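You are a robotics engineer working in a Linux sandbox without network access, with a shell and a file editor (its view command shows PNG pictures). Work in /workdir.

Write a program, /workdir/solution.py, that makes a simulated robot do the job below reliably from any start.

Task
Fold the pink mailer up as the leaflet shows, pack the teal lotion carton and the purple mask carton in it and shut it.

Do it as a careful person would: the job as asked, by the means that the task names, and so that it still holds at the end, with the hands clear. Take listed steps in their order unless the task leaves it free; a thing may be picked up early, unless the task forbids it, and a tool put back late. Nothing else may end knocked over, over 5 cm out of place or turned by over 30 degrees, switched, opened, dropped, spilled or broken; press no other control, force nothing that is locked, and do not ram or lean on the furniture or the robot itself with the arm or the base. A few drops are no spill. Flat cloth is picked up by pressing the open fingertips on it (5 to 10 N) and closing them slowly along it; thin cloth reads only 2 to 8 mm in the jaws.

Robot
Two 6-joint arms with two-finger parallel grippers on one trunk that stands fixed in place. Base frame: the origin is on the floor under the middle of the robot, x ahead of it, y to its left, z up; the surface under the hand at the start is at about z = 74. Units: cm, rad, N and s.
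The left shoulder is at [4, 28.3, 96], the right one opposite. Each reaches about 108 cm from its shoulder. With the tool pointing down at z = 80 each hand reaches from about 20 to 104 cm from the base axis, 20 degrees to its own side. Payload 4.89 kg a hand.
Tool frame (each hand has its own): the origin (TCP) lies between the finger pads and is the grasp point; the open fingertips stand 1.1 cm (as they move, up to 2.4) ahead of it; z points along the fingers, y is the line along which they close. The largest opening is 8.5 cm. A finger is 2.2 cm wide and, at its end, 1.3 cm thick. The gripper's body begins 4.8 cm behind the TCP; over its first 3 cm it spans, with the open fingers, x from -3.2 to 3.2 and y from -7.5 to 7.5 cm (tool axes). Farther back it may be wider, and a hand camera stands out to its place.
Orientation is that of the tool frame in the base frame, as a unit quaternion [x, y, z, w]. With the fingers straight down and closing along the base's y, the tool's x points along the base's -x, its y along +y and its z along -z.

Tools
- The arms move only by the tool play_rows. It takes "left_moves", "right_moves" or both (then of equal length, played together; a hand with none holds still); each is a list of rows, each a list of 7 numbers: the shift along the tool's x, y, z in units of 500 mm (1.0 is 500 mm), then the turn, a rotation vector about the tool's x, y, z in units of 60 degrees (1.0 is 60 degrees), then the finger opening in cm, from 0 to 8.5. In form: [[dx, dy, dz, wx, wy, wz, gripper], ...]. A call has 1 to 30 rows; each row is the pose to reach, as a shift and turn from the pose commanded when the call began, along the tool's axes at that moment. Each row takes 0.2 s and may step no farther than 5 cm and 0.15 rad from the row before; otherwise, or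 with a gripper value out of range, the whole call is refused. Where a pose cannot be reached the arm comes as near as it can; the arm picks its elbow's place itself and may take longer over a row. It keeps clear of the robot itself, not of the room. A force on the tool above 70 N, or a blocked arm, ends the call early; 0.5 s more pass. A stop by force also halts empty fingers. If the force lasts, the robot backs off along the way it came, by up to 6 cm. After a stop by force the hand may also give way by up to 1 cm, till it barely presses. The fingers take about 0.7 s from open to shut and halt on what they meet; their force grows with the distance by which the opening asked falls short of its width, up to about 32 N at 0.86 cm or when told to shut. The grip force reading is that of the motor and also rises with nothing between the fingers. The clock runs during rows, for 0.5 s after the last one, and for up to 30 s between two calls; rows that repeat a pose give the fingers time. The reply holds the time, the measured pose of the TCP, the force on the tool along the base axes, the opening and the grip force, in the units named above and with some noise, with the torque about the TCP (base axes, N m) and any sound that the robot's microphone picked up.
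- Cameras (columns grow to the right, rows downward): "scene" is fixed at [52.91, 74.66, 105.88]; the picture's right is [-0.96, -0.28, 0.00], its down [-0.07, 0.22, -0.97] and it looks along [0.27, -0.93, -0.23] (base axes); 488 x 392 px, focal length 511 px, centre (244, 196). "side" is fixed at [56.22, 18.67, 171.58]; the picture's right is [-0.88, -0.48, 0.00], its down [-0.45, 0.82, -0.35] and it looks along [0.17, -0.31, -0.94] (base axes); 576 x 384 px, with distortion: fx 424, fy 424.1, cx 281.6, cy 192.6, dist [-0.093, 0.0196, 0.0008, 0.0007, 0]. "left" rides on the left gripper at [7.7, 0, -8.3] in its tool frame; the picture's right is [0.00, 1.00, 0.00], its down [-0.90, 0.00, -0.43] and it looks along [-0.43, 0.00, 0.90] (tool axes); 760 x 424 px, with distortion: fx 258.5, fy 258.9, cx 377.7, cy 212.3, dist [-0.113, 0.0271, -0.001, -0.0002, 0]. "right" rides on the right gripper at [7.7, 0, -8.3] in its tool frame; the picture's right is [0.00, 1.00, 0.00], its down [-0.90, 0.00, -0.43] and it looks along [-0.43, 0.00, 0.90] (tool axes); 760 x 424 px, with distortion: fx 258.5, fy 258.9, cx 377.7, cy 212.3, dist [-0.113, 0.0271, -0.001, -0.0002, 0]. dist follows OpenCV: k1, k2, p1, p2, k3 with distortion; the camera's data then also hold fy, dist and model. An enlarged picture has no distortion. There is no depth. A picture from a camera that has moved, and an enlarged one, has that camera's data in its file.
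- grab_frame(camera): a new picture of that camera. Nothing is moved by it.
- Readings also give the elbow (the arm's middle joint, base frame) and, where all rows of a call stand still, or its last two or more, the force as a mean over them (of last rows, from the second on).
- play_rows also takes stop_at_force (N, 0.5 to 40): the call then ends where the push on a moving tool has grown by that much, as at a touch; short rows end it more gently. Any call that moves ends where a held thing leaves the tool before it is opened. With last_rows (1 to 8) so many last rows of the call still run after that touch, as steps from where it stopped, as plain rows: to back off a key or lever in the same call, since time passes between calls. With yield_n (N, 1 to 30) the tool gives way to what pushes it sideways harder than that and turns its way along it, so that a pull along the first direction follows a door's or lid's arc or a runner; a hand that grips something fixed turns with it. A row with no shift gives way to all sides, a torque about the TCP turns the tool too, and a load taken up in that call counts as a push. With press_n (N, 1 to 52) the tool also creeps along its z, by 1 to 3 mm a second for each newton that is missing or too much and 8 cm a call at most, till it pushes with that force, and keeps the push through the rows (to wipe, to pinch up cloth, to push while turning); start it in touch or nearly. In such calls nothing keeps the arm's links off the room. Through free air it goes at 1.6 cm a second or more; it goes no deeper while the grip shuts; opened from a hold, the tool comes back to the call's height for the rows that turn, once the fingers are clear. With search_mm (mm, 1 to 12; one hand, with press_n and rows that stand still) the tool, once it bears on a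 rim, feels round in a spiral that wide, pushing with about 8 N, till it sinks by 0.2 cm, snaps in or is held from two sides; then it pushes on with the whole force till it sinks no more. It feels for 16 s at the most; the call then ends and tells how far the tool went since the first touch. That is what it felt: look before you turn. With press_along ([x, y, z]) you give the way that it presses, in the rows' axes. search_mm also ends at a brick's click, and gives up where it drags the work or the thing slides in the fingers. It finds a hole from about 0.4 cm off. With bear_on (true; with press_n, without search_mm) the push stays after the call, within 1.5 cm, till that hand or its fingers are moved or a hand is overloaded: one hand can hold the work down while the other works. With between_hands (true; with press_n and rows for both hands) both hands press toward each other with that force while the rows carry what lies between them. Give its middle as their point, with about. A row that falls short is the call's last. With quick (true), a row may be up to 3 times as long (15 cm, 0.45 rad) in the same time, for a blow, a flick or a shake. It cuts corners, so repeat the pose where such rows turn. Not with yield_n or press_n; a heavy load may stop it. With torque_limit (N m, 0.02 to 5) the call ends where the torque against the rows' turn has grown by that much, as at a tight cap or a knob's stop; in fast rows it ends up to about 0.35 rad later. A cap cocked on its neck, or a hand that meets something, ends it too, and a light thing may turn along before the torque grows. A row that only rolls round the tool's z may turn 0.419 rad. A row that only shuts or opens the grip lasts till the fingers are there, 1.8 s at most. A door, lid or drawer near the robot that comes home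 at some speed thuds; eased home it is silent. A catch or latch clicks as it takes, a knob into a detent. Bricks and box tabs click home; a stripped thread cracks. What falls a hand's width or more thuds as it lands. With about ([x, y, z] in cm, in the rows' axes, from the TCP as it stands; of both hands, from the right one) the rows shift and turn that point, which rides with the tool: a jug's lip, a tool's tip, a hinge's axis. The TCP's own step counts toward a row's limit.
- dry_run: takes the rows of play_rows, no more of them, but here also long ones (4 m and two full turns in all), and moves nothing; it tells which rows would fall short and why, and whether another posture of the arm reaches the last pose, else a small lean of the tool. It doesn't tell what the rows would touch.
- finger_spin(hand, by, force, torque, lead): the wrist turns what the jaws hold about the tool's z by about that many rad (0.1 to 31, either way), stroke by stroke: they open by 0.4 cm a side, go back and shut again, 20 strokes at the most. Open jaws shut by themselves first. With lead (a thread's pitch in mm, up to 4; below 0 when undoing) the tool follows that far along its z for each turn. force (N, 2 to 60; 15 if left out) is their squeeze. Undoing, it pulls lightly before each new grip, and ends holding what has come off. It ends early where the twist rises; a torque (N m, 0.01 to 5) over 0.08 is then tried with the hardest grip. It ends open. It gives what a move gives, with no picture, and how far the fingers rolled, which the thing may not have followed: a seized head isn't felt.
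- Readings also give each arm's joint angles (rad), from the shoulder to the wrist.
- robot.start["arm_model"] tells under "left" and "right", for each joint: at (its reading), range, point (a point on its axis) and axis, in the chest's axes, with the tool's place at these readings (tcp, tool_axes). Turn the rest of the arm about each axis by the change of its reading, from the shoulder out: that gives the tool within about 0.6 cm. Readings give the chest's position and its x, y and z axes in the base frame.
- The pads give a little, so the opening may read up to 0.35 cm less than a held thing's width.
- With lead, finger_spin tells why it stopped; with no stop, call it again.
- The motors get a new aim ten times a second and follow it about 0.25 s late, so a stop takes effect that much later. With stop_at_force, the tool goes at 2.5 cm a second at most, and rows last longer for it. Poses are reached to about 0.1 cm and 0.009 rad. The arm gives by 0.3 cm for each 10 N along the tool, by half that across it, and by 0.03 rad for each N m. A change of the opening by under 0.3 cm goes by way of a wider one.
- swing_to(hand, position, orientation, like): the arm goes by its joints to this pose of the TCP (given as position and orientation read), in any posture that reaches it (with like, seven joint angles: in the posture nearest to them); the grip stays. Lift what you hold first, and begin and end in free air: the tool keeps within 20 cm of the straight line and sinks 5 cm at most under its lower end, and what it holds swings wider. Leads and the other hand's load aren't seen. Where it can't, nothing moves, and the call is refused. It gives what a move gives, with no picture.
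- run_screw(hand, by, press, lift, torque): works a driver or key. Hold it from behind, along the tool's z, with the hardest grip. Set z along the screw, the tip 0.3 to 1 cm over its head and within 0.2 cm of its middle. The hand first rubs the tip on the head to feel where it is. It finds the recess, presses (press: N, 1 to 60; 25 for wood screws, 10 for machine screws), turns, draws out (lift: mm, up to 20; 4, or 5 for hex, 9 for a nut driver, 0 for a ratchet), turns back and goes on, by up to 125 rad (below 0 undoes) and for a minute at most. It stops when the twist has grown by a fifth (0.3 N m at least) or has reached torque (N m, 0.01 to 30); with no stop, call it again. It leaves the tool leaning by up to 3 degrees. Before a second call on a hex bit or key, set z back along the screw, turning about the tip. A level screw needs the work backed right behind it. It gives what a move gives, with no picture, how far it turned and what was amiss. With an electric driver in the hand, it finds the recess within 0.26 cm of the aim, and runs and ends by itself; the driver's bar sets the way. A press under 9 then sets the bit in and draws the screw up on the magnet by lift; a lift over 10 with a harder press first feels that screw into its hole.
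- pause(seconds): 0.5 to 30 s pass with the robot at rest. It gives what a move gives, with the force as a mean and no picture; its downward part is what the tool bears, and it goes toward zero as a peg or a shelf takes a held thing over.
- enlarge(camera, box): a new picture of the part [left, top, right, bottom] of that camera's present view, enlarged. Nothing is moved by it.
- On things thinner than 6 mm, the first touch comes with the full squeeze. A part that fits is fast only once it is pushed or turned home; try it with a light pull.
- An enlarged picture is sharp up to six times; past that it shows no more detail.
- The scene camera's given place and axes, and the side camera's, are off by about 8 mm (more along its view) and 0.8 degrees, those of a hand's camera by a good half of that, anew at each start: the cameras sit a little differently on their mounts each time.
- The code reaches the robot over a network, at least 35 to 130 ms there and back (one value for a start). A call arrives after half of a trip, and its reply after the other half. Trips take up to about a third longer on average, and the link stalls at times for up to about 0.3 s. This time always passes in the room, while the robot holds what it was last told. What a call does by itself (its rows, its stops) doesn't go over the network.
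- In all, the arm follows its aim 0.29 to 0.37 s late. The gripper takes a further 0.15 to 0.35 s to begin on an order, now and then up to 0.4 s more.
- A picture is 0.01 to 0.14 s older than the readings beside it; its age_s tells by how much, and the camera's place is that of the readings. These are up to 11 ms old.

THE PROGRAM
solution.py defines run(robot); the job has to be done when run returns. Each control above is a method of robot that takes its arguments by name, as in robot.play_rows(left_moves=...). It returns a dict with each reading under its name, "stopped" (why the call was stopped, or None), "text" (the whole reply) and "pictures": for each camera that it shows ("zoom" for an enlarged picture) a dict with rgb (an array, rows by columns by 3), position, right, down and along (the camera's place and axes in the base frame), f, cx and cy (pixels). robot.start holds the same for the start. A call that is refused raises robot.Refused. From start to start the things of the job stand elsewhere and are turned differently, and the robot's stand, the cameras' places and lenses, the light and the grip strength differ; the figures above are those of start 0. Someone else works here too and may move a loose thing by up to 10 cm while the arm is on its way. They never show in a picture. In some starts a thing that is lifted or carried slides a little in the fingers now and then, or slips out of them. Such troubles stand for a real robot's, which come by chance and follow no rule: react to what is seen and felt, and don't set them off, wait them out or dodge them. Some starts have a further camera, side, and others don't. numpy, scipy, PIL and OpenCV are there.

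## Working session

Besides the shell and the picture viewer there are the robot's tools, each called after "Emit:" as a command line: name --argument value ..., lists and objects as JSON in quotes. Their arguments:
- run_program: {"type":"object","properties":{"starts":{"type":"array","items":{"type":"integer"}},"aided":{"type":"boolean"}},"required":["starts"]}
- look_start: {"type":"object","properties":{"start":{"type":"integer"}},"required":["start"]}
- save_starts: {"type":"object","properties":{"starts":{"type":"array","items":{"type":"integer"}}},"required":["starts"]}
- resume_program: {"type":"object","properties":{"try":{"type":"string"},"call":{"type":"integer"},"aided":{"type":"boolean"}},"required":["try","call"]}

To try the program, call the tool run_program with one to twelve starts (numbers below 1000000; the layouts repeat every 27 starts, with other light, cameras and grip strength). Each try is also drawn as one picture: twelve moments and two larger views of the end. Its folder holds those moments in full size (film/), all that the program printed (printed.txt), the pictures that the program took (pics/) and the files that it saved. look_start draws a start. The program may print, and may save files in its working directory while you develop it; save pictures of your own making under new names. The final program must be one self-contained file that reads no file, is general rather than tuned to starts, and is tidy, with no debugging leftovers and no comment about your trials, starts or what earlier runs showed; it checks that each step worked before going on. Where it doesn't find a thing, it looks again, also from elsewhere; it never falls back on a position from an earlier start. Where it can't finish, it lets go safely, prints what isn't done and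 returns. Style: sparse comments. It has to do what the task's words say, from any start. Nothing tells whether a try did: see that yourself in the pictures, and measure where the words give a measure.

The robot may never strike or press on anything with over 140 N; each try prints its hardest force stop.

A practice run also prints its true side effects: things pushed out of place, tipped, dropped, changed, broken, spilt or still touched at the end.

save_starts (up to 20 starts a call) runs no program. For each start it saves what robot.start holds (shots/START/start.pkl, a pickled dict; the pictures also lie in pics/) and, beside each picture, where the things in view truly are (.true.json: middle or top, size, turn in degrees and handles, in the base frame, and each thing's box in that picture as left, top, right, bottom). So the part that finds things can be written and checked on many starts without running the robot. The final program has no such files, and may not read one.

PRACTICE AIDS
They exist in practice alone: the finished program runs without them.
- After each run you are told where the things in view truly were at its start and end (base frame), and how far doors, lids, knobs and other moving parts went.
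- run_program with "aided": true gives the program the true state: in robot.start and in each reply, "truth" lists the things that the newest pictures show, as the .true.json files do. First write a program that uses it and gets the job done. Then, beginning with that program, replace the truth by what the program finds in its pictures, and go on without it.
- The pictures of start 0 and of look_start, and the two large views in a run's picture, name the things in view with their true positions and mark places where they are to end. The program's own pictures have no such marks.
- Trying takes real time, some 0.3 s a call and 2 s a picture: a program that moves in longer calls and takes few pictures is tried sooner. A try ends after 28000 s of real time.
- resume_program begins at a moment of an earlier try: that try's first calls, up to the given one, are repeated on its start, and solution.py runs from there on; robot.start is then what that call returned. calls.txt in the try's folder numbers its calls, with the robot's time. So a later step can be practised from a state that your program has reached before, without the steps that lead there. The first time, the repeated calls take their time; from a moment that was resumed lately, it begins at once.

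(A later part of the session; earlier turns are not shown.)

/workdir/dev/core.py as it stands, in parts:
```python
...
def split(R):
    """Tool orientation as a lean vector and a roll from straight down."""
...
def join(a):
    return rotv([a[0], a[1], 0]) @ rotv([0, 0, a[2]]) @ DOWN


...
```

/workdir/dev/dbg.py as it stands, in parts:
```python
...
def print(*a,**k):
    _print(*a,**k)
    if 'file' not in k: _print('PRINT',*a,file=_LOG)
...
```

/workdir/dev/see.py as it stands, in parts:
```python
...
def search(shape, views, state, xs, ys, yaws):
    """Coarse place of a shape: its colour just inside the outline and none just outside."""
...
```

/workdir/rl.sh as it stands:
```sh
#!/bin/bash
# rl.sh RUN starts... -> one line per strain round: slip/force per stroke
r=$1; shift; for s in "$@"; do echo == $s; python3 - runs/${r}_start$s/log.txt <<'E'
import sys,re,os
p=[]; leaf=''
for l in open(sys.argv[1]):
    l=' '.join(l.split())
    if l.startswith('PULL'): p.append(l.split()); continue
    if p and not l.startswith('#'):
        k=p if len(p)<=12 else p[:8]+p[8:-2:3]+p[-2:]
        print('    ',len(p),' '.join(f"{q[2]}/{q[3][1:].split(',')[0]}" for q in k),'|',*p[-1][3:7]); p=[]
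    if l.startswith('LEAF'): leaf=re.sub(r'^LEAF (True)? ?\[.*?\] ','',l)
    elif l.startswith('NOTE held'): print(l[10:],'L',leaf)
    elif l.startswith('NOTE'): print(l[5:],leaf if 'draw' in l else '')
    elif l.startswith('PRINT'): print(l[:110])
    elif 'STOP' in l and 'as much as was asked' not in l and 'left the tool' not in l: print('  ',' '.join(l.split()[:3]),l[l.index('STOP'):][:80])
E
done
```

View /workdir/m.png

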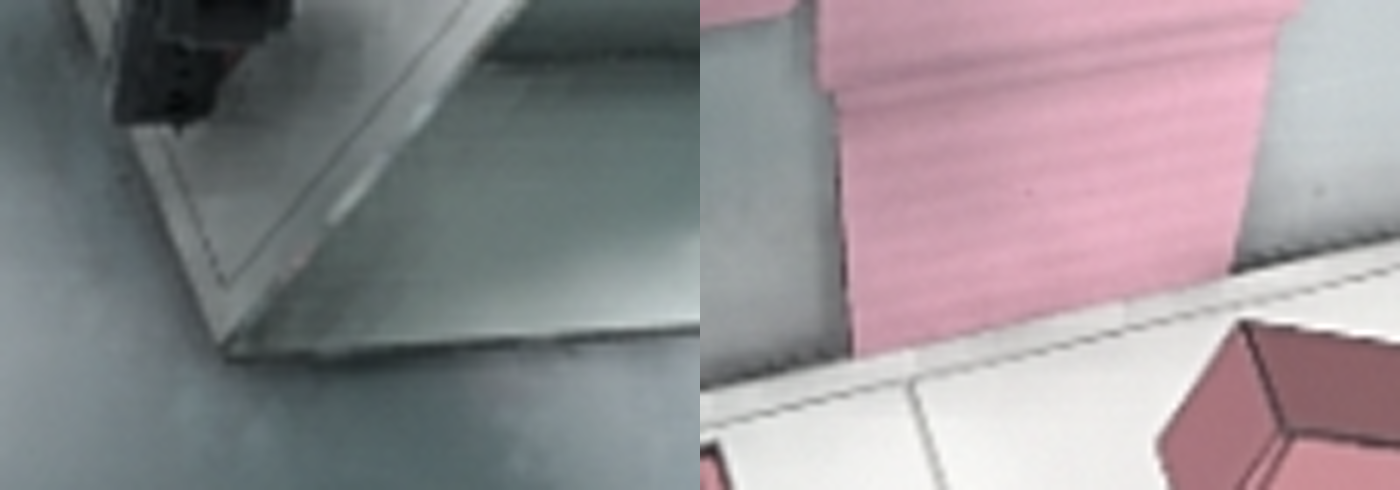

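```bash
cd /workdir && grep -l 'NOTE lever' runs/06*/log.txt; ./rl.sh 068 54 60 77 76 71 | cut -c1-190 | grep -v regrip; ./rl.sh 066 0 22 49 23 | grep -A3 -B1 lever | cut -c1-170 | head -40
```

```text
runs/066_start14/log.txt
runs/066_start31/log.txt
runs/066_start4/log.txt
runs/066_start41/log.txt
runs/067_start22/log.txt
runs/067_start4/log.txt
runs/067_start6/log.txt
== 54
draw front 11.4 [0. 0.] [100.20 -0.63] -89.2 [-2.4 3.8]
draw front -2.1 [ 0.03 -0. ] [86.28 0.37] -85.6 [-2.7 3.9]
right t 81 [61. -3.] [-4.2 -0.1] skew -26 [ 4. 28.1] str 56 L [89.40 1.55] -85.8 [-2.7 4. ]
soft 
     16 7:0.9/8 7:1.9/10 7:3.0/10 7:3.3/23 7:3.6/32 7:3.9/38 7:4.1/40 15:4.0/45 16:4.1/46 12:5.1/49 4:6.0/50 12:6.1/54 | P54,54,4,18 g0.35 M-2.0 A-4,-1
right t 123 [57. -9.] [-3.9 -0.2] skew -38 [ 6.3 31.2] str 56 L [89.72 0.63] -97.3 [2.3 0.2]
soft 
     3 8:1.3/2 15:2.4/1 15:3.6/1 | P1,0,0,1 g0.28 M-0.0 A0,1
right t 149 [ 57. -13.] [ 0.6 -0.1] skew -36 None str 56 L [91.96 0.57] -96.7 None
PRINT The mailer is folded, packed and shut.
== 60
draw front 9.1 [0. 0.] [93.33 2.50] -77.8 [5.9 2. ]
draw front 2.7 [0.05 0.09] [86.93 -0.15] -79.1 [4.9 2.8]
draw front -3.3 [0.15 0.07] [79.74 -1.34] -79.6 [5.7 3.5]
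left t 75 [56. -8.] [ 3.8 -0.2] skew 29 [-4.8 28.5] str 56 L [84.54 -2.88] -79.1 [5.8 3.3]
soft 
     6 -8:0.8/10 -10:1.9/10 -10:2.7/14 -10:3.7/15 -10:5.7/1 -10:6.8/1 | P1,0,-0,1 g0.28 M0.0 A-0,1
left t 102 [50. -3.] [-0.7 -0.2] skew 27 None str 56 L [85.16 -3.54] -80.7 None
PRINT The mailer is folded, packed and shut.
== 77
PRINT move the purple mask carton aside: a move was stopped: stopped in row 9 (right hand): the held thing lef
draw front 22.2 [0. 0.] [102.68 6.67] -90.0 [-6.3 1.7]
draw front 7.2 [0.18 0.16] [86.74 7.66] -86.2 [-7.6 1.8]
draw front -0.1 [0.14 0.09] [79.64 8.31] -78.8 [-7.7 2.9]
left t 111 [56. 27.] [4.3 0.2] skew 70 [-10.5 21.6] str 56 L [81.64 7.86] -77.9 [-9.2 3.1]
soft 
     11 -8:0.6/13 -16:1.0/23 -24:1.5/31 -32:2.1/33 -38:2.6/34 -38:3.1/35 -38:3.7/34 -46:4.3/33 -54:5.0/35 -60:5.7/36 -52:6.4/35 | P35,42,-11,20 g0.41 M0.8 A8,-1
left t 147 [56. 34.] [-2. -0.] skew 66 [-11.2 23. ] str 56 L [78.21 11.21] -79.7 [-9.4 1.9]
hard 
     12 -4:0.8/9 -8:1.1/22 -12:1.2/28 -16:1.4/34 -20:1.7/37 -24:1.9/41 -28:2.3/44 -32:2.7/45 -34:3.0/48 -34:3.4/49 -34:4.4/41 -38:5.1/38 | P38,30,-6,20 g0.49 M1.5 A7,1
left t 188 [56. 34.] [-1.7 0. ] skew 64 None str 56 L [84.87 10.39] -82.8 None
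PRINT The mailer is folded, packed and shut.
== 76
draw front 23.5 [0. 0.] [104.90 -4.31] -92.8 [-6.1 6.8]
draw front 14.7 [ 0.13 -0.27] [95.76 -3.43] -88.3 [-5.9 6.5]
right t 115 [56. -3.] [-4.5 -0.3] skew -28 [ 3.8 26.4] str 56 L [83.58 0.48] -82.7 [-5.3 5.6]
soft 
   #86 t148 strain:1090 STOP stopped in row 5 (left hand): the force on the tool passed its limit at 70 
     11 8:0.6/14 9:1.0/24 9:1.5/30 9:1.8/39 9:1.8/43 17:1.4/50 9:1.7/43 6:2.0/48 14:2.0/51 6:2.4/49 14:5.5/5 | P5,6,2,6 g0.29 M-0.2 A-3,-1
right t 153 [56. -8.] [-1.2 -0.4] skew -26 [ 4.5 27.5] str 56 L [82.90 -1.50] -81.0 [-4.8 4.3]
soft 
     10 4:0.5/15 4:0.9/26 4:1.1/36 4:1.3/41 12:1.3/44 4:1.5/43 1:1.7/48 9:1.5/55 1:1.5/56 9:1.5/56 | P56,58,1,24 g0.36 M-2.3 A-3,-2
right t 185 [55. -9.] [-1.5 -0.4] skew -24 [ 4. 28.4] str 56 L [82.33 -1.84] -78.6 [-5.4 3.8]
hard 
     28 2:0.1/21 2:0.3/35 2:0.3/43 2:0.5/49 2:0.5/56 2:0.5/61 6:0.7/61 10:0.7/61 6:1.0/57 3:1.1/60 -1:1.5/61 11:1.8/59 6:1.9/61 3:2.2/61 14:6.2/33 10:6.3/40 | P40,36,1,14 g0.31 M-0.0 A1,-0
right t 262 [56. -9.] [-2.4 -2.6] skew -17 [ 3.6 29.1] str 56 L [87.41 -0.51] -71.7 [-5.5 3. ]
hard 
   #184 t300 strain:1090 STOP stopped in row 8 (right hand): the force on the tool passed its limit at 74
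     12 1:0.5/14 1:0.8/27 1:1.0/33 1:1.0/40 1:1.2/45 1:3.2/20 1:3.8/29 1:3.9/35 1:4.1/40 1:4.3/45 1:4.6/48 5:3.9/66 | P66,70,4,19 g0.30 M-0.1 A-6,2
right t 307 [ 60. -10.] [-3.7 -0.6] skew -42 [ 6.1 31. ] str 56 L [91.69 -0.04] -95.7 [-0.6 0.5]
hard 
     3 4:1.3/1 8:2.4/1 12:3.5/1 | P1,-4,0,2 g0.30 M-0.1 A-1,17
right t 337 [ 59. -12.] [-0.3 -0.2] skew -44 None str 56 L [93.08 1.54] -98.7 None
== 71
draw front 13.2 [0. 0.] [95.21 -0.40] -102.2 [-14.5 7.8]
draw front -2.7 [0.03 0.01] [82.21 2.26] -91.2 [-14.5 7.7]
right t 103 [61. 17.] [-4.4 -0.2] skew -22 [ 3.6 24.3] str 56 L [86.15 3.55] -91.0 [-14.5 7.6]
soft 
     9 4:0.4/17 4:0.6/31 4:0.7/40 12:0.5/47 4:0.7/45 1:0.7/44 9:0.5/48 1:0.6/46 9:0.9/50 | P50,54,1,12 g0.68 M-2.2 A-5,-1
right t 135 [62. 12.] [ 0.9 -0.2] skew -21 [ 3.7 24.4] str 56 L [85.68 3.84] -89.7 [-14.4 7.5]
hard 
     26 4:0.2/20 4:0.3/35 4:0.4/42 4:0.5/48 4:0.7/53 8:0.7/55 4:0.9/53 1:0.9/52 5:0.9/53 1:1.1/49 5:1.2/50 9:1.0/52 5:1.2/50 1:1.3/49 5:1.5/46 9:1.2/50 | P50,47,1,12 g0.70 M-2.3 A-3,1
right t 228 [62. 12.] [ 0.7 -0.3] skew -20 [ 4. 24.9] str 48 L [86.77 3.95] -88.2 [-14.2 7. ]
hard 
     27 2:0.2/20 2:0.3/36 2:0.3/43 2:0.4/50 2:0.5/57 2:0.6/59 6:0.7/61 2:0.9/59 -1:0.9/59 3:1.3/50 7:1.1/51 3:1.2/49 -1:1.2/47 3:1.2/47 3:1.3/46 7:1.3/47 | P47,46,-0,11 g0.62 M-2.1 A-3,2
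right t 322 [62. 12.] [ 0.7 -0.4] skew -18 [ 4.5 25.4] str 30 L [88.10 4.05] -86.2 [-13.9 6.3]
hard 
     40 0:0.2/19 0:0.3/36 0:0.4/42 0:0.4/48 4:0.6/48 8:0.6/49 4:0.8/48 -0:0.8/50 -4:0.8/50 4:1.0/50 -0:2.0/44 4:2.3/48 4:2.6/45 -4:2.2/51 8:2.3/51 -0:2.4/52 -0:2.7/46 -4:2.7/54 8:2.8/50 8:2.
right t 418 [62. 12.] [-0.2 -0.2] skew -17 [ 4.9 28.2] str 30 L [91.13 3.52] -85.4 [-14.2 3.5]
hard 
     26 1:0.3/18 1:0.5/31 1:0.6/38 1:0.7/44 1:0.8/48 5:1.0/49 1:1.4/48 -2:1.4/49 2:1.6/48 -2:1.9/49 2:2.2/47 6:2.2/50 2:2.6/45 -2:3.1/43 2:3.1/44 6:2.9/48 | P48,46,2,15 g0.63 M-1.8 A-2,4
right t 517 [63. 10.] [ 1.4 -0.3] skew -23 [ 5.9 30.2] str 30 L [92.71 4.06] -90.2 [-13.5 1.3]
hard 
     7 4:0.0/22 4:0.1/29 4:0.2/35 4:0.3/42 4:0.3/49 8:3.8/2 12:4.9/1 | P1,3,-0,1 g0.28 M-0.0 A-0,10
right t 545 [63. 10.] [ 1.5 -0.4] skew -26 None str 30 L [97.76 4.91] -93.2 None
   #366 t651 slide:1263 STOP stopped in row 9 (right hand): the force on the tool passed its limit at 70
```

```bash
cd /workdir && for s in 22 4 6; do ./rl.sh 067 $s | grep -v regrip | grep -A2 -B1 '^lever' | cut -c1-200 | head -24; echo; done;  for s in 31 41; do ./rl.sh 066 $s | grep -v regrip | grep -A1 -B1 '^lever' | cut -c1-200 | head -14; echo; done
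```

```text
right t 478 [56. 6.] [-1. -1.] skew 1 [-2. 27.1] str 56 L [83.87 3.58] -102.0 [2.8 4.6]
lever 
     9 0:1.3/2 0:1.7/12 0:2.3/21 0:2.7/32 0:2.9/36 0:3.1/40 0:3.2/45 0:3.4/50 0:6.0/14 | P14,-18,-5,6 g5.34 M-0.6 A3
right t 513 [50. 7.] [ 1.9 -5. ] skew 1 [-2. 27.7] str 48 L [82.75 -0.30] -113.4 [2.5 4. ]

left t 186 [53. -2.] [0.9 0.1] skew -22 [ 3.8 35. ] str 44 L [86.01 -13.48] -125.6 [-0.2 2.2]
lever 
     7 0:0.9/8 0:1.8/11 0:2.8/12 0:3.9/13 0:4.9/14 0:6.0/14 0:6.9/18 | P18,-18,1,12 g0.34 M0.7 A-3
left t 210 [49. -0.] [-0.1 -0.1] skew 19 [-1.7 33.6] str 44 L [82.54 -12.71] -85.2 [-5.5 4.3]

right t 278 [57. -4.] [-1.5 -0.2] skew 0 [-2. 27.9] str 56 L [85.42 0.72] -69.2 [-6.2 3.8]
lever 
     9 0:1.0/7 0:1.3/18 0:1.7/30 0:1.9/34 0:2.0/39 0:2.2/43 0:2.3/50 0:2.3/55 0:2.5/55 | P55,-51,-7,13 g3.39 M-2.4 A9
right t 316 [55. -5.] [-0.1 -0.3] skew 0 [-2. 27.4] str 56 L [82.73 -3.44] -79.4 [-5.6 4.2]
--
right t 362 [55. -3.] [-1.1 -0.2] skew 0 [-2. 27.7] str 56 L [82.45 -7.68] -89.8 [-5.5 4. ]
lever 
     10 0:1.4/1 0:2.2/5 0:2.6/16 0:3.1/26 0:3.2/32 0:3.3/36 0:3.5/41 0:3.6/46 0:3.7/51 0:3.9/54 | P54,-50,-5,12 g3.54 M-2.3 A9
right t 413 [52. -2.] [-0.8 -0.4] skew 0 [-2. 27.5] str 56 L [79.52 -7.68] -92.7 [-5.2 4.2]
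lever 
     12 0:1.4/-0 0:2.1/7 0:2.5/18 0:3.1/26 0:3.3/30 0:3.5/34 0:3.7/37 0:3.9/41 0:4.1/46 0:4.4/48 0:4.6/52 0:4.6/56 | P56,-51,-6,14 g3.37 M-2.5 A10
right t 462 [51. -2.] [ 1.2 -0.1] skew 0 [-2. 27.6] str 56 L [77.31 -11.46] -106.2 [-4.6 4.1]
lever 
     10 0:1.3/2 0:2.0/8 0:2.3/20 0:2.9/29 0:3.0/34 0:3.1/40 0:3.2/45 0:3.5/48 0:3.6/53 0:3.7/56 | P56,-51,-7,13 g3.44 M-2.4 A11
right t 512 [52. 2.] [-0.9 -0.1] skew 0 [-2. 27.3] str 56 L [73.67 -15.55] -122.7 [-4.1 4.3]
lever 

left t 273 [51. 1.] [ 0.4 -0.9] skew 1 [-3.3 37.4] str 30 L [86.64 -11.87] -106.3 [-5.8 -0.3]
lever -2.5 11 
     4 0:0.6/13 0:1.0/24 0:1.2/27 0:1.3/29 | P29,-25,4,15 g0.41 M0.7 A-7
left t 307 [54. 4.] [-2.5 -0.6] skew 1 [-3.5 37.4] str 30 L [89.55 -11.29] -105.5 [-6.1 -0.3]
lever -2.6 15 
     4 0:0.6/13 0:1.0/23 0:1.2/27 0:1.2/29 | P29,-26,5,13 g0.41 M0.8 A-9
left t 331 [54. 5.] [-2.6 -0.8] skew 0 [-2. 37.5] str 30 L [90.08 -10.32] -104.9 [-4.3 -0.4]
lever -2.3 19 
     4 0:0.5/14 0:1.1/22 0:1.3/26 0:1.4/30 | P30,-25,4,14 g0.43 M1.2 A-9
left t 356 [54. 5.] [-2.7 -0.9] skew 1 [-3.5 37.4] str 30 L [89.94 -10.10] -104.0 [-6.3 -0.3]
lever -2.7 11 
     4 0:0.6/13 0:1.0/24 0:1.2/26 0:1.2/31 | P31,-26,3,15 g0.41 M0.6 A-6
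left t 382 [54. 5.] [-2.8 -1. ] skew 1 [-2. 37.5] str 30 L [90.43 -9.31] -103.9 [-4.4 -0.4]
lever -2.4 15 

left t 281 [45. 32.] [-0.2 0. ] skew 1 [-4.6 37.2] str 48 L [77.60 13.48] -116.2 [-6.2 -0.1]
lever -1.6 11 
     5 0:0.7/11 0:1.1/22 0:1.7/31 0:1.9/34 0:2.0/34 | P34,-32,7,11 g0.64 M0.9 A-10
left t 316 [64. 35.] [-2.8 -0. ] skew 1 [-3.8 37.5] str 48 L [95.40 14.55] -115.8 [-5.2 -0.4]
lever -1.4 15 
```

```bash
cd /workdir && for k in 3 4; do sed -n "/=== step $k /,/=== step $((k+1)) /p" runs/068_start48/log.txt | grep -E 'fold_ears|hold_front:1331' | sed -e 's/teal.*t0 //' | sed -E 's/([0-9])\. /\1 /g; s/\.\]/]/g; s/ +/ /g' | cut -c1-200; done; echo; for s in 32 36 39 48 54 60 71 76 77; do echo $s $(grep -A6 '=== step 5' runs/068_start$s/log.txt | grep TRUE | head -1 | cut -c1-150); done
```

```text
#389 t695 hold_front:1331 l[61.1 3.1 78.7] lF[-2 1 13]g0.33 rF[-0 -0 -0]g0.01 | [66.7, -0.3, 74.2] -86 t0 F=87 B=86 rfe=-13 lfe=-13 rbe=-13 lbe=-13 lt=4 li=14 
#391 t700 fold_ears:1407 r[ 77.5 -12.8 77.6] lF[-2 -0 13]g0.29 rF[ 0 -0 -0]g0.01 | [66.7, -0.3, 74.2] -86 t0 F=87 B=86 lfe=-13 rbe=-13 lbe=-13 rt=1 lt=4 
#392 t707 fold_ears:1408 r[68.4 -7 78.6] lF[-2 2 12]g0.29 rF[0 0 0]g0.01 | [66.6, -0.4, 74.2] -87 t0 F=87 B=79 rfe=-13 lfe=-13 rbe=144 rt=1 lt=4 
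#393 t708 fold_ears:1408 r[68.8 -6.6 78.7] lF[-1 1 12]g0.29 rF[-0 -0 0]g0.01 | [66.6, -0.4, 74.1] -87 t0 F=87 B=76 rfe=-13 lfe=-13 rbe=150 rt=1 lt=4 
#394 t714 fold_ears:1409 lF[-1 1 13]g0.29 rF[-0 -0 0]g0.01 | [66.7, -0.4, 74.1] -87 t0 F=87 B=76 rfe=-13 lfe=-13 rbe=150 rt=1 lt=4 
#395 t718 fold_ears:1410 r[ 68.5 -11.9 78.3] lF[-0 1 12]g0.29 rF[ 0 -0 -0]g0.01 | [66.7, -0.4, 74.2] -87 t0 F=87 B=76 rfe=-13 lfe=-13 rbe=88 lbe=-13 rt=1 lt=4 
#396 t719 fold_ears:1411 r[ 68.6 -14.2 78.3] lF[-1 3 15]g0.29 rF[-0 -0 -0]g0.01 | [66.7, -0.4, 74.2] -87 t0 F=87 B=76 rfe=-13 lfe=-13 rbe=88 lbe=-13 rt=1 lt=4 
#397 t723 fold_ears:1413 r[ 56.6 -11.7 78.8] lF[-2 2 12]g0.29 rF[ 0 0 -2]g0.01 | [66.7, -0.4, 74.1] -87 t0 F=87 B=76 rfe=-13 lfe=-13 rbe=88 lbe=-13 rt=1 lt=4 
#398 t728 fold_ears:1414 r[64.1 -7.1 78.8] lF[ 1 0 15]g0.31 rF[ 1 -1 1]g0.01 | [66.8, -0.2, 74.2] -85 t0 F=87 B=76 rfe=164 lfe=-13 rbe=88 lbe=-13 rt=1 lt=4 
#399 t734 fold_ears:1415 lF[-1 1 15]g0.31 rF[ 1 -0 -0]g0.01 | [66.8, -0.3, 74.2] -86 t0 F=87 B=76 rfe=162 lfe=-13 rbe=88 lbe=-13 rt=1 lt=4 
#400 t737 fold_ears:1416 r[ 64.6 -11.4 78.9] lF[-1 1 16]g0.31 rF[ 0 -0 0]g0.01 | [66.8, -0.3, 74.2] -86 t0 F=87 B=76 rfe=80 lfe=-13 rbe=88 lbe=-13 rt=1 lt=4 
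#401 t739 fold_ears:1417 r[ 64.8 -14.8 85.8] lF[ 0 0 13]g0.31 rF[-0 -0 -1]g0.01 | [66.8, -0.3, 74.2] -86 t0 F=87 B=76 rfe=76 lfe=-13 rbe=88 lbe=-13 rt=1 lt=4 
#410 t758 hold_front:1331 r[61.8 -4.5 78.7] lF[-0 0 0]g0.00 rF[-3 -0 13]g0.27 | [67.0, -0.3, 74.2] -87 t0 F=87 B=76 rfe=76 lfe=-13 rbe=88 lbe=-13 rt=1 
#412 t764 fold_ears:1407 l[76.8 13.1 77.7] lF[-0 3 1]g0.00 rF[-3 1 13]g0.27 | [67.0, -0.3, 74.2] -87 t0 F=87 B=77 rfe=76 lfe=-13 rbe=88 lbe=-13 rt=1 lt=4 li=14 
#413 t770 fold_ears:1408 l[68.3 6.2 78.6] lF[-1 1 -1]g0.00 rF[-2 0 14]g0.27 | [67.0, -0.3, 74.2] -87 t0 F=87 B=79 rfe=76 lfe=-13 rbe=88 lbe=148 lt=4 li=14 
#414 t771 fold_ears:1408 l[68.6 5.8 78.6] lF[-0 0 1]g0.00 rF[-3 -1 14]g0.27 | [67.0, -0.3, 74.1] -87 t0 F=87 B=77 rfe=76 lfe=-13 rbe=88 lbe=154 lt=4 li=14 
#415 t777 fold_ears:1409 lF[-1 0 0]g0.00 rF[-2 -0 13]g0.27 | [67.0, -0.3, 74.1] -87 t0 F=87 B=77 rfe=76 lfe=-13 rbe=88 lbe=154 lt=4 li=14 
#416 t781 fold_ears:1410 l[67.7 11.2 78.3] lF[ 0 0 -1]g0.00 rF[-2 -1 13]g0.27 | [67.0, -0.3, 74.2] -87 t0 F=87 B=77 rfe=76 lfe=-13 rbe=88 lbe=90 rt=1 lt=4 li=14 
#417 t782 fold_ears:1411 l[67.5 13.5 78.2] lF[ 0 -0 0]g0.00 rF[-0 -0 14]g0.27 | [67.0, -0.3, 74.2] -87 t0 F=87 B=77 rfe=76 lfe=-13 rbe=88 lbe=90 rt=1 lt=4 li=14 
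#418 t785 fold_ears:1413 l[56 9.7 78.7] lF[-1 0 -0]g0.00 rF[-0 -0 12]g0.27 | [67.0, -0.3, 74.2] -87 t0 F=86 B=77 rfe=76 lfe=-13 rbe=88 lbe=90 rt=1 lt=4 li=14 
#419 t791 fold_ears:1414 l[64.1 7.1 79 ] lF[-2 35 2]g0.00 rF[ 0 -29 11]g0.82 | [67.2, -4.9, 74.3] -100 t1 F=93 B=76 rfe=76 lfe=108 rbe=87 lbe=90 ro=1 lo=-2 lt=3 li=14 
#420 t797 fold_ears:1415 lF[-2 27 0]g0.00 rF[ 2 -22 13]g0.82 | [67.1, -5.3, 74.2] -99 t1 F=93 B=76 rfe=76 lfe=112 rbe=87 lbe=90 lo=-2 lt=3 li=14 
#421 t800 fold_ears:1416 l[63.9 10.2 78.8] lF[ 0 -0 0]g0.00 rF[-2 -5 13]g0.29 | [67.2, -3.6, 74.2] -87 t0 F=87 B=76 rfe=76 lfe=64 rbe=87 lbe=90 lt=3 li=14 
#422 t802 fold_ears:1417 l[63.6 13.7 85.8] lF[0 0 0]g0.00 rF[-2 -5 14]g0.29 | [67.2, -3.6, 74.2] -87 t0 F=87 B=76 rfe=76 lfe=64 rbe=87 lbe=90 lt=3 li=14 

32 TRUE [62.2, -1.5, 74.2] -87 t0 F=87 B=75 rfe=73 lfe=73 rbe=90 lbe=88 rt=1 lt=1
36 TRUE [62.1, 7.0, 74.1] -95 t0 F=87 B=76 rfe=76 lfe=74 rbe=88 lbe=89 rt=1 lt=1
39 TRUE [77.1, -2.0, 74.2] -87 t0 F=87 B=75 rfe=73 lfe=74 rbe=88 lbe=89 lt=1
48 TRUE [67.4, -3.6, 74.2] -87 t0 F=87 B=76 rfe=77 lfe=64 rbe=87 lbe=90 lt=3 li=14
54 TRUE [66.4, -0.3, 74.2] -88 t0 F=87 B=75 T=1 rfe=73 lfe=74 rbe=88 lbe=86 lt=1
60 TRUE [61.9, -2.4, 74.2] -88 t0 F=87 B=74 rfe=77 lfe=74 rbe=90 lbe=89 rt=1 lt=1
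71 TRUE [66.7, 7.2, 74.2] -91 t0 F=87 B=75 rfe=74 lfe=73 rbe=90 lbe=89 rt=1 lt=1
76 TRUE [63.6, 0.1, 74.2] -94 t0 F=87 B=74 rfe=73 lfe=78 rbe=88 lbe=94 rt=1
77 TRUE [61.8, 2.9, 74.2] -91 t0 F=87 B=76 rfe=80 lfe=74 rbe=90 lbe=89 rt=1
```

```bash
cd /workdir && python3 - <<'E'
import re,glob
for f in sorted(glob.glob('runs/04[6-9]*/log.txt')+glob.glob('runs/05*/log.txt')+glob.glob('runs/06*/log.txt')):
    L=open(f).read().split('\n'); out=[]
    ears=[l for l in L if ' fold_ears:' in l]
    if not ears: continue
    for l in ears:
        m=re.search(r'lF\[([^\]]*)\]g(\S+) rF\[([^\]]*)\]g(\S+)',l)
        lf,rf=[[float(v) for v in m[k].split()] for k in (1,3)]
        p=lf if float(m[2])<float(m[4]) else rf
        if max(map(abs,p))>8: out.append(l.split()[2]+str(p))
    nud=[]
    for i,l in enumerate(L):
        if ' lift:' in l and ' nudge_ears' in L[i-1]:
            s='l' if re.search(r' l\[',l) else 'r'
            nud.append(s+'='+'/'.join(re.findall(s+r'[fb]e=(-?\d+)',l)))
    print(f[5:-8],len(ears)//10,out[:3],nud)
E
```

```text
046_start1 2 [] []
046_start10 2 [] []
046_start12 2 [] []
046_start15 2 ['fold_ears:1096[-3.0, -3.0, 9.0]'] []
046_start2 2 [] []
046_start3 2 ['fold_ears:1095[5.0, 9.0, 6.0]'] []
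046_start7 2 [] []
046_start8 2 [] []
047_start1 2 [] []
047_start11 2 [] []
047_start12 2 [] []
047_start15 2 [] []
047_start16 2 [] []
047_start2 2 [] []
047_start3 2 [] []
047_start8 2 [] []
068_start32 2 [] ['l=91/88', 'r=90']
068_start36 2 [] ['l=92/89', 'r=94']
068_start39 2 [] ['l=92', 'r=91']
068_start48 2 ['fold_ears:1414[-2.0, 35.0, 2.0]', 'fold_ears:1415[-2.0, 27.0, 0.0]'] ['l=72/90', 'l=73/90', 'l=76/90']
068_start54 2 [] ['l=92/86', 'r=91']
068_start60 2 [] ['l=90/89', 'r=90']
068_start71 2 [] ['l=90/89', 'r=92']
068_start76 2 [] ['l=88', 'r=90']
068_start77 2 [] ['l=91/89', 'r=90']
```

```bash
cd /workdir && grep -n -i -B1 -A12 'cock' dev/job_v67.py | cut -c1-220 | head -120; cat dev/dbg.py | cut -c1-220 | sed -n 1,52p
```

```text
7-MIDDLE = (0, 4.5, 0)
8:COCKED = 2.9
9-HANDLES = {'front': 5.5, 'left inner': 2.5, 'right inner': 2.5}
10-BOARD_POSES = [(0, 0, 1), (0, 23, 2.6), (22, 0, 1.4), (40, 0, 1.6)]
11-FREE = {'x': 9, 'y': 9, 'yaw': 20}
12-ROLLED = {'outer': 90, 'top': 84, 'inner': 96, 'front ear': 90, 'back ear': 90}
13-LIDS = [{'lid': a, 'flap': b} for a, b in ((90, 88), (0, 45), (30, 50), (58, 65), (0, 0), (25, 0), (55, 0))]
14-
15-
16-def flap_crease(lid):
17-    return vec(5.3 - 9.96 * sin(lid), 6.22 + 9.96 * cos(lid))
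18-
19-
20-def on_wall(frame, out, up, tilt, grip=SHUT):
--
526-        if self.mailer.get('front'):
527:            held, play = tip(self.grasp.at(0, 0, -.1), self.grasp.tool(0, 0, 38), COCKED), COCKED + .5
528-            arms.go(holder, on_wall(self.grasp, 0, .1, 90, 1.5), on_wall(self.grasp, 0, .1, 90, 2), held, turn=.1, settle=1)
529-        stop, turn, drawn, step, phase, pulls = arms.aim[hand], 0, 0, 1.4, 0, []
530-        while len(pulls) < 30 and drawn < limit and (phase < len(goals) or dwells):
531-            goal = goals[min(phase, len(goals) - 1)]
532-            turn, drawn = turn + np.clip(goal - turn, -8, 8), drawn + step
533-            stopped = arms.move({holder: [shifted(held, -drawn * way)], hand: [swung(stop, catch, UP, turn)]}, step=.7, turn=.1, settle=2)
534-            pulls.append(arms.force(holder) @ way)
535-            _log(f"  PULL {turn:.0f} {turn:.0f}:{drawn - pulls[-1] / 16:.1f} P{pulls[-1]:.0f},{arms.force(hand) @ way:.0f},{arms.force(hand) @ np.cross(UP, way):.0f},{arms.force(hand)[2]:.0f} g{arms.opening(holder):.
536-            pried = arms.opening(holder) - play
537-            if stopped or pried > .7:
538-                self.strength = np.clip(pulls[-1], self.strength - 8, self.strength - 2).clip(30)
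539-            if stopped or pried > 1.3 or arms.opening(holder) < .1 or len(pulls) > 2 and max(pulls[-2:]) < 5:


# ---- debug layer
import sys as _sys, pickle as _pickle, time as _time
np.set_printoptions(precision=2, suppress=True, linewidth=170)
_LOG=open('log.txt','w',buffering=1); _T={}; _CALLS=[0]; _NOW=[0]
_SH={'front wall':'F','back wall':'B','lid':'L','tuck flap':'T','right front ear':'rfe','left front ear':'lfe','right back ear':'rbe','left back ear':'lbe','right outer wall':'ro','left outer wall':'lo','right wall top':
_ME={'front':'F','back':'B','lid':'L','flap':'T','right front ear':'rfe','left front ear':'lfe','right back ear':'rbe','left back ear':'lbe','right outer':'ro','left outer':'lo','right top':'rt','left top':'lt','right in
def _log(*a): print(*a,file=_LOG)
def _truth(r):
    t=r.get('truth') or []
    if isinstance(t,dict): t=t.get('things',t)
    return {x['name'].replace('pink mailer ',''):x for x in t}
def _tstr(T):
    m=T.get('pink mailer')
    return (f"{m['centre']} {m['yaw']:.0f} t{m['tilt']:.0f} " if m else '')+' '.join(f"{s}={T[k]['now']:.0f}" for k,s in _SH.items() if k in T and abs(T[k]['now'])>.9)
def _cstr(T): return ' '.join(f"{k[:4]}{v['centre']}{v['yaw']:.0f}t{v['tilt']:.0f}" for k,v in T.items() if 'carton' in k)
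def _where():
    f=_sys._getframe(2)
    while f and not isinstance(f.f_locals.get('self'),Job): f=f.f_back
    return f'{f.f_code.co_name}:{f.f_lineno}' if f else '?'
class _Spy:
    def __init__(s,r): s._r=r; s.start=r.start; s.Refused=r.Refused
    def __getattr__(s,n):
        def call(**k):
            if _CALLS[0]>MAXCALLS or _NOW[0]>MAXTIME: raise SystemExit('call limit')
            _CALLS[0]+=1; r=getattr(s._r,n)(**k); T=_truth(r); _NOW[0]=r.get('time',_NOW[0])
            if n=='grab_frame': _T.update(T)
            elif n=='dry_run': _log(f'#{_CALLS[0]} dry',_where(),*k,r['text'][:110].replace('\n',' '))
            elif n!='enlarge':
                w=_where(); f=' '.join(f"{h[0]}F{np.round(r.get(h+'_mean force',r[h+'_ft_force']),0)}g{r[h+'_opening']:.2f}" for h in HANDS)
                z=' '.join(f"{h[0]}{np.round(r[h+'_position'],1)}" for h in HANDS if h+'_moves' in k)
                _log(f"#{_CALLS[0]} t{r['time']:.0f} {w} {z} {f} | {_tstr(T)}",_cstr(T) if w[:3] in('pic','par','put') else '',r.get('heard') or '',('STOP '+r['stopped'][:90]) if r['stopped'] else '',*[x[:60] for x in r 
            return r
        return call
_fit=fit; _Q=[]
def fit(shape,views,guess,spread,*a,**k):
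    st,q=_fit(shape,views,guess,spread,*a,**k); _Q.append(round(float(q),2)); return st,q
def _mstr(m): return f"[{m['x']:.2f} {m['y']:.2f}] {wrap(m['yaw']):.1f} "+' '.join(f"{s}={m[k]:.0f}" for k,s in _ME.items() if abs(m.get(k,0))>.9)
def _wrap(name,after):
    old=getattr(Job,name)
    def new(self,*a,**k):
        _Q.clear(); t=_time.time(); r=old(self,*a,**k); after(self,r,a,_time.time()-t); return r
    setattr(Job,name,new)
def _m(self,r,a,dt):
    _log(f'  SEE {r} n{len(a[0])} q{_Q} {dt:.1f}s',_mstr(self.mailer),'\n   TRUE',_tstr(_T))
def _c(self,r,a,dt):
    c=self.cartons[a[0]]; t=_T.get(a[0].name,{})
    _log(f"  SEE {a[0].colour} {r} q{_Q} [{c['x']:.2f} {c['y']:.2f}] {c['yaw']:.1f} TRUE",t.get('centre'),t.get('yaw'))
_wrap('see_leaflet',lambda s,r,a,dt:_log('  LEAF',r,_Q,s.leaflet and _mstr(s.leaflet),s.catch() and np.round(s.catch(),1))); _wrap('see_mailer',_m); _wrap('see_carton',_c)
_wrap('survey',lambda s,r,a,dt:_log('  SURVEY',_Q,_mstr(s.mailer),'edge',round(s.edge,2),'centre',s.spot.origin[1],*[c.mount for c in s.cameras.values()]))
def _snap(job,h):
```

```bash
cd /workdir && ./rl.sh 067 13 17 | grep -v regrip | cut -c1-230 | sed -E 's/str [0-9]+ L/L/' | head -36; grep -h -o 'grasp_force[^,]*' runs/068_start58/calls.txt 2>/dev/null | head -3; head -c 600 runs/068_start58/calls.txt
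```

```text
== 13
draw front 16.4 [0. 0.] [97.29 9.89] -89.9 [16.9 5.1]
draw front -0.0 [ 0.01 -0. ] [82.28 5.65] -101.5 [17. 5.3]
left t 62 [56. -0.] [ 4.4 -0. ] skew 35 [-6.3 25. ] L [83.83 5.13] -101.6 [16.9 5.3]
creep 
     11 0:1.4/1 0:2.2/5 0:2.6/17 0:3.0/28 0:3.1/32 0:3.3/37 0:3.5/42 0:3.6/46 0:3.9/49 0:4.1/52 0:5.6/36 | P36,-34,-5,15 g4.71 M1.6 A4
left t 121 [55. 7.] [-2.8 0.1] skew 33 [-6. 25.] L [78.42 11.61] -93.5 [16.8 5.6]
creep 
     9 0:1.4/-0 0:2.0/7 0:2.4/19 0:2.8/30 0:3.0/35 0:3.1/40 0:4.0/34 0:4.2/37 0:5.2/28 | P28,-26,-4,11 g4.71 M1.3 A1
left t 195 [51. 8.] [-2.9 -0. ] skew 30 [-5.9 25.1] L [73.11 17.89] -83.1 [16.7 5.7]
creep 
     10 0:1.2/3 0:1.6/14 0:1.9/25 0:2.2/29 0:2.7/28 0:3.0/29 0:3.3/27 0:3.4/30 0:3.7/29 0:4.1/27 | P27,-27,-2,10 g4.27 M1.4 A-3
left t 364 [51. 9.] [-2.8 0.1] skew 27 [-5.9 25.8] L [73.11 21.94] -76.7 [16.9 5.2]
creep 
== 17
draw front 13.2 [0. 0.] [95.20 -0.42] -102.5 [-14.5 7.7]
draw front -2.5 [0.04 0.01] [82.64 2.42] -89.8 [-14.4 7.7]
right t 103 [61. 16.] [-4.4 0.1] skew -21 [ 3.6 24.2] L [86.14 3.72] -89.2 [-14.4 7.7]
creep 
     16 0:1.3/2 0:2.2/5 0:2.6/16 0:3.0/28 0:3.1/34 0:3.2/39 0:3.3/45 0:3.4/50 0:3.5/54 0:4.3/56 0:5.1/56 0:5.4/54 | P54,-49,9,16 g3.39 M-2.3 A-5
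right t 279 [57. 10.] [ 2.5 -0.1] skew -29 [ 3.6 25.7] L [77.95 -0.44] -109.8 [-14.2 6.4]
creep 
     17 0:1.3/2 0:2.2/4 0:2.6/17 0:2.9/28 0:3.0/34 0:3.1/40 0:3.2/46 0:3.3/52 0:3.5/55 0:4.3/55 0:6.7/38 0:6.9/43 0:7.1/47 | P47,-38,9,20 g3.47 M-1.9 A-3
right t 427 [54. 13.] [ 1. -0.1] skew -33 [ 3.8 27.4] L [74.95 0.40] -116.1 [-14.1 4.8]
creep 
     16 0:1.4/1 0:2.4/2 0:2.8/13 0:3.3/23 0:3.4/28 0:3.6/32 0:3.8/36 0:4.0/40 0:4.3/42 0:5.0/52 0:7.8/30 0:8.8/21 | P21,-17,4,12 g3.52 M-0.6 A-2
right t 489 [52. 13.] [2.1 0.1] skew -34 [ 4.6 28. ] L [73.69 1.95] -116.9 [-13.4 3.9]
     3 8:1.4/-0 13:2.4/1 13:3.5/2 | P2,-1,1,1 g2.89 M-0.0 A-0
1 1.9 s play_rows
2 2.0 s grab_frame
3 2.2 s grab_frame
4 6.0 s play_rows
5 6.1 s grab_frame
6 6.2 s grab_frame
7 12.6 s play_rows
8 12.6 s grab_frame
9 12.8 s grab_frame
10 17.3 s dry_run
11 24.6 s play_rows
12 25.4 s play_rows
13 25.5 s grab_frame
14 26.9 s play_rows
15 28.8 s play_rows
16 30.4 s play_rows
17 31.7 s play_rows
18 31.8 s dry_run
19 35.0 s play_rows
20 37.0 s play_rows
21 38.4 s play_rows
22 39.9 s play_rows
23 43.8 s play_rows
24 43.8 s grab_frame
25 44.0 s grab_frame
26 47.5 s play_rows
27 47.6 s grab_frame
28 47.8 s grab_frame
29 49.4 s play_rows
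30 50.9 s play_rows
31 52.5 
```

```bash
cd /workdir && awk '/NOTE hard/{n++} n==1' runs/068_start58/log.txt | head -22 | sed -e 's/teal.*t0 //' | sed -E 's/([0-9])\. /\1 /g; s/\.\]/]/g; s/ +/ /g' | cut -c1-190; echo;  awk '/NOTE hard/{n++} n==1' runs/068_start76/log.txt | head -20 | sed -E 's/([0-9])\. /\1 /g; s/\.\]/]/g; s/ +/ /g' | cut -c1-170
```

```text
 NOTE hard
#68 dry reach_board:1066 right_moves every row is in reach
#69 t107 draw_by:1042 l[55.8 -6.1 77.2] lF[-2 0 1]g0.32 rF[0 0 0]g8.53 | [70.4, -10.8, 74.1] -10 t0 rfe=1 lo=3 lt=8 li=89 
#70 t108 pinch:1318 l[55.9 -6.1 77.2] lF[-1 0 0]g0.32 rF[-0 -0 -0]g8.53 | [70.4, -10.8, 74.1] -10 t0 rfe=1 lo=3 lt=8 li=89 
#71 t109 seat:1032 l[55.9 -6.1 76.8] lF[-2 1 3]g0.32 rF[ 1 -0 -1]g8.53 | [70.4, -10.8, 74.1] -10 t0 rfe=1 lt=8 li=92 
#72 t112 strain:1083 r[ 84.2 -11.5 76.8] lF[-2 0 3]g0.32 rF[-1 0 -1]g8.53 | [70.4, -10.8, 74.1] -10 t0 rfe=1 rbe=1 rt=15 lt=8 ri=7 li=92 
#73 t113 strain:1084 r[ 85.4 -11.5 76.7] lF[2 0 0]g0.32 rF[-0 0 1]g8.53 | [70.5, -10.8, 74.1] -9 t0 rfe=1 rbe=1 rt=15 lt=8 ri=7 li=91 STOP stopped in row 5 (right hand): the force on the too
#74 t114 strain:1085 l[55.9 -6.2 76.8] lF[-3 3 13]g0.32 rF[ 1 0 -0]g8.53 | [70.5, -10.8, 74.2] -9 t0 rfe=1 rbe=1 rt=15 lt=4 ri=7 li=96 
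#75 t116 strain:1090 l[56.5 -6.2 76.8] r[ 86.2 -11.5 76.8] lF[15 -3 8]g0.25 rF[-21 1 5]g8.58 | [71.2, -10.8, 74.2] -9 t0 rfe=1 rbe=1 rt=16 lt=3 ri=9 li=95 
 PULL 0 0:0.1 P21,15,-2,5 g0.25 M0.2 A-0,8 
#76 t117 strain:1090 l[57 -6.2 76.8] r[ 86.9 -11.4 76.8] lF[29 -4 4]g0.35 rF[-36 5 9]g8.58 | [71.8, -10.8, 74.2] -9 t0 rfe=1 rbe=1 rt=15 lt=4 ri=9 li=92 
 PULL 0 0:0.2 P36,30,-1,9 g0.35 M0.2 A1,4 
#77 t119 strain:1090 l[57.1 -6.2 76.8] r[ 87.2 -11.4 76.8] lF[34 -5 3]g0.55 rF[-41 6 10]g8.58 | [72.1, -10.8, 74.2] -9 t0 rfe=1 rbe=1 rt=15 lt=4 ri=9 li=88 
 PULL 0 0:0.4 P41,35,-1,10 g0.55 M0.2 A1,3 
#78 t120 strain:1090 l[57.3 -6.2 76.8] r[ 87.6 -11.5 76.8] lF[39 -6 2]g1.03 rF[-45 7 11]g8.58 | [72.5, -10.8, 74.2] -9 t0 rfe=1 rbe=1 rt=15 lt=3 ri=10 li=84 
 PULL 0 0:0.6 P46,39,-1,11 g1.03 M0.2 A1,2 
#79 t126 strain:1104 lF[38 -6 3]g1.11 rF[-45 7 10]g8.58 | [72.6, -10.8, 74.2] -9 t0 rfe=1 rbe=1 rt=15 lt=3 ri=10 li=84 
#80 t128 strain:1090 l[57.3 -6.2 76.9] r[ 87.8 -11.4 76.7] lF[39 -4 3]g1.36 rF[-42 8 8]g8.61 | [72.7, -10.9, 74.2] -9 t0 rfe=1 rbe=1 rt=14 lt=2 ri=10 li=82 rw=1 
 PULL -4 -4:0.9 P43,39,-0,8 g1.36 M1.6 A3,3 
 SNAP #82 q0.14 [76.37 -12.50] -11.8 li=100 TRUE [72.7, -10.9, 74.2] -9 t0 rfe=1 rbe=1 rt=14 lt=2 ri=10 li=82 rw=1
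#83 t129 strain:1111 l[56.4 -6.1 77 ] r[ 86 -11.4 76.7] lF[15 -0 0]g0.28 rF[-14 1 1]g8.58 | [71.0, -10.9, 74.2] -10 t0 rfe=1 rbe=1 lo=1 rt=16 lt=6 ri=10 li=91 rw=1 
#84 t131 strain:1112 r[ 85.4 -11.4 83.8] lF[ 1 -1 0]g0.28 rF[-0 -0 0]g8.53 | [70.5, -10.9, 74.1] -10 t0 rfe=1 rbe=1 rt=15 lt=8 ri=7 li=91 

 NOTE hard
#117 dry reach_board:1066 left_moves every row is in reach
#118 t186 draw_by:1042 r[56.6 -8.6 76.9] lF[-0 -0 -0]g8.54 rF[-1 -1 2]g0.31 | [60.6, -6.1, 74.3] -54 t1 F=100 lbe=1 lw=1 
#119 t188 pinch:1318 r[56.6 -8.6 76.9] lF[ 0 -0 0]g8.54 rF[ 0 -0 1]g0.31 | [60.6, -6.1, 74.3] -54 t1 F=100 lbe=1 lw=1 
#120 t189 seat:1032 r[56.7 -8.6 76.7] lF[ 0 -0 -0]g8.54 rF[-2 -3 15]g0.31 | [60.7, -6.1, 74.2] -54 t0 F=100 B=1 lbe=1 lw=1 
#121 t191 strain:1083 l[81.9 3.7 79 ] lF[-8 2 8]g8.68 rF[-2 -1 14]g0.31 | [60.7, -6.1, 74.3] -54 t1 F=100 L=2 T=-2 rw=-2 
#122 t192 strain:1084 l[81.9 3.6 78.9] lF[-2 -0 5]g8.61 rF[ 0 -2 1]g0.31 | [60.8, -6.0, 74.3] -54 t1 F=100 L=2 T=-2 lw=1 rw=-2 STOP stopped in row 1 (left hand): the forc
#123 t193 strain:1085 r[56.8 -8.5 76.8] lF[-2 -1 2]g8.61 rF[-3 -3 17]g0.31 | [60.9, -6.0, 74.2] -54 t1 F=100 L=2 T=-2 lw=1 rw=-2 
#124 t194 strain:1090 l[82.6 3.7 78.7] r[57.4 -8.3 76.8] lF[-21 -6 8]g8.62 rF[14 4 11]g0.31 | [61.4, -5.8, 74.2] -54 t1 F=98 L=2 T=-2 lw=1 rw=-2 
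 PULL 2 2:0.1 P21,14,3,8 g0.31 M-0.3 A-2,11 
#125 t196 strain:1090 l[83.2 3.8 78.8] r[57.8 -8.1 76.8] lF[-33 -12 10]g8.62 rF[27 10 7]g0.31 | [61.9, -5.6, 74.3] -55 t1 F=97 L=2 T=-2 lw=1 rw=-2 
 PULL 2 2:0.3 P35,28,3,10 g0.31 M-0.4 A-2,7 
#126 t197 strain:1090 l[83.5 3.9 78.8] r[58.1 -8.1 76.8] lF[-40 -14 12]g8.62 rF[34 13 4]g0.30 | [62.2, -5.6, 74.3] -55 t1 F=96 L=2 T=-2 lw=1 rw=-1 
 PULL 2 2:0.3 P43,37,4,12 g0.30 M-0.5 A-3,4 
#127 t199 strain:1090 l[83.7 4 78.8] r[58.2 -8 76.8] lF[-46 -17 13]g8.66 rF[40 15 2]g0.30 | [62.4, -5.5, 74.3] -55 t1 F=96 L=2 T=-2 rw=-1 
 PULL 2 2:0.5 P49,43,4,13 g0.30 M-0.7 A-3,2 
#128 t200 strain:1090 l[84 4 78.8] r[58.4 -8 76.9] lF[-54 -18 16]g8.66 rF[47 17 1]g0.30 | [62.7, -5.5, 74.3] -55 t1 F=95 L=2 T=-2 rw=-2 
 PULL 2 2:0.5 P56,50,6,16 g0.30 M-0.6 A-4,1 
#129 t201 strain:1090 l[84.1 4.1 78.8] r[58.5 -7.9 77 ] lF[-58 -20 16]g8.66 rF[51 19 1]g0.30 | [62.8, -5.4, 74.3] -55 t1 F=94 L=2 T=-2 rw=-1 
 PULL 2 2:0.5 P61,54,7,16 g0.30 M-0.7 A-4,1 
```

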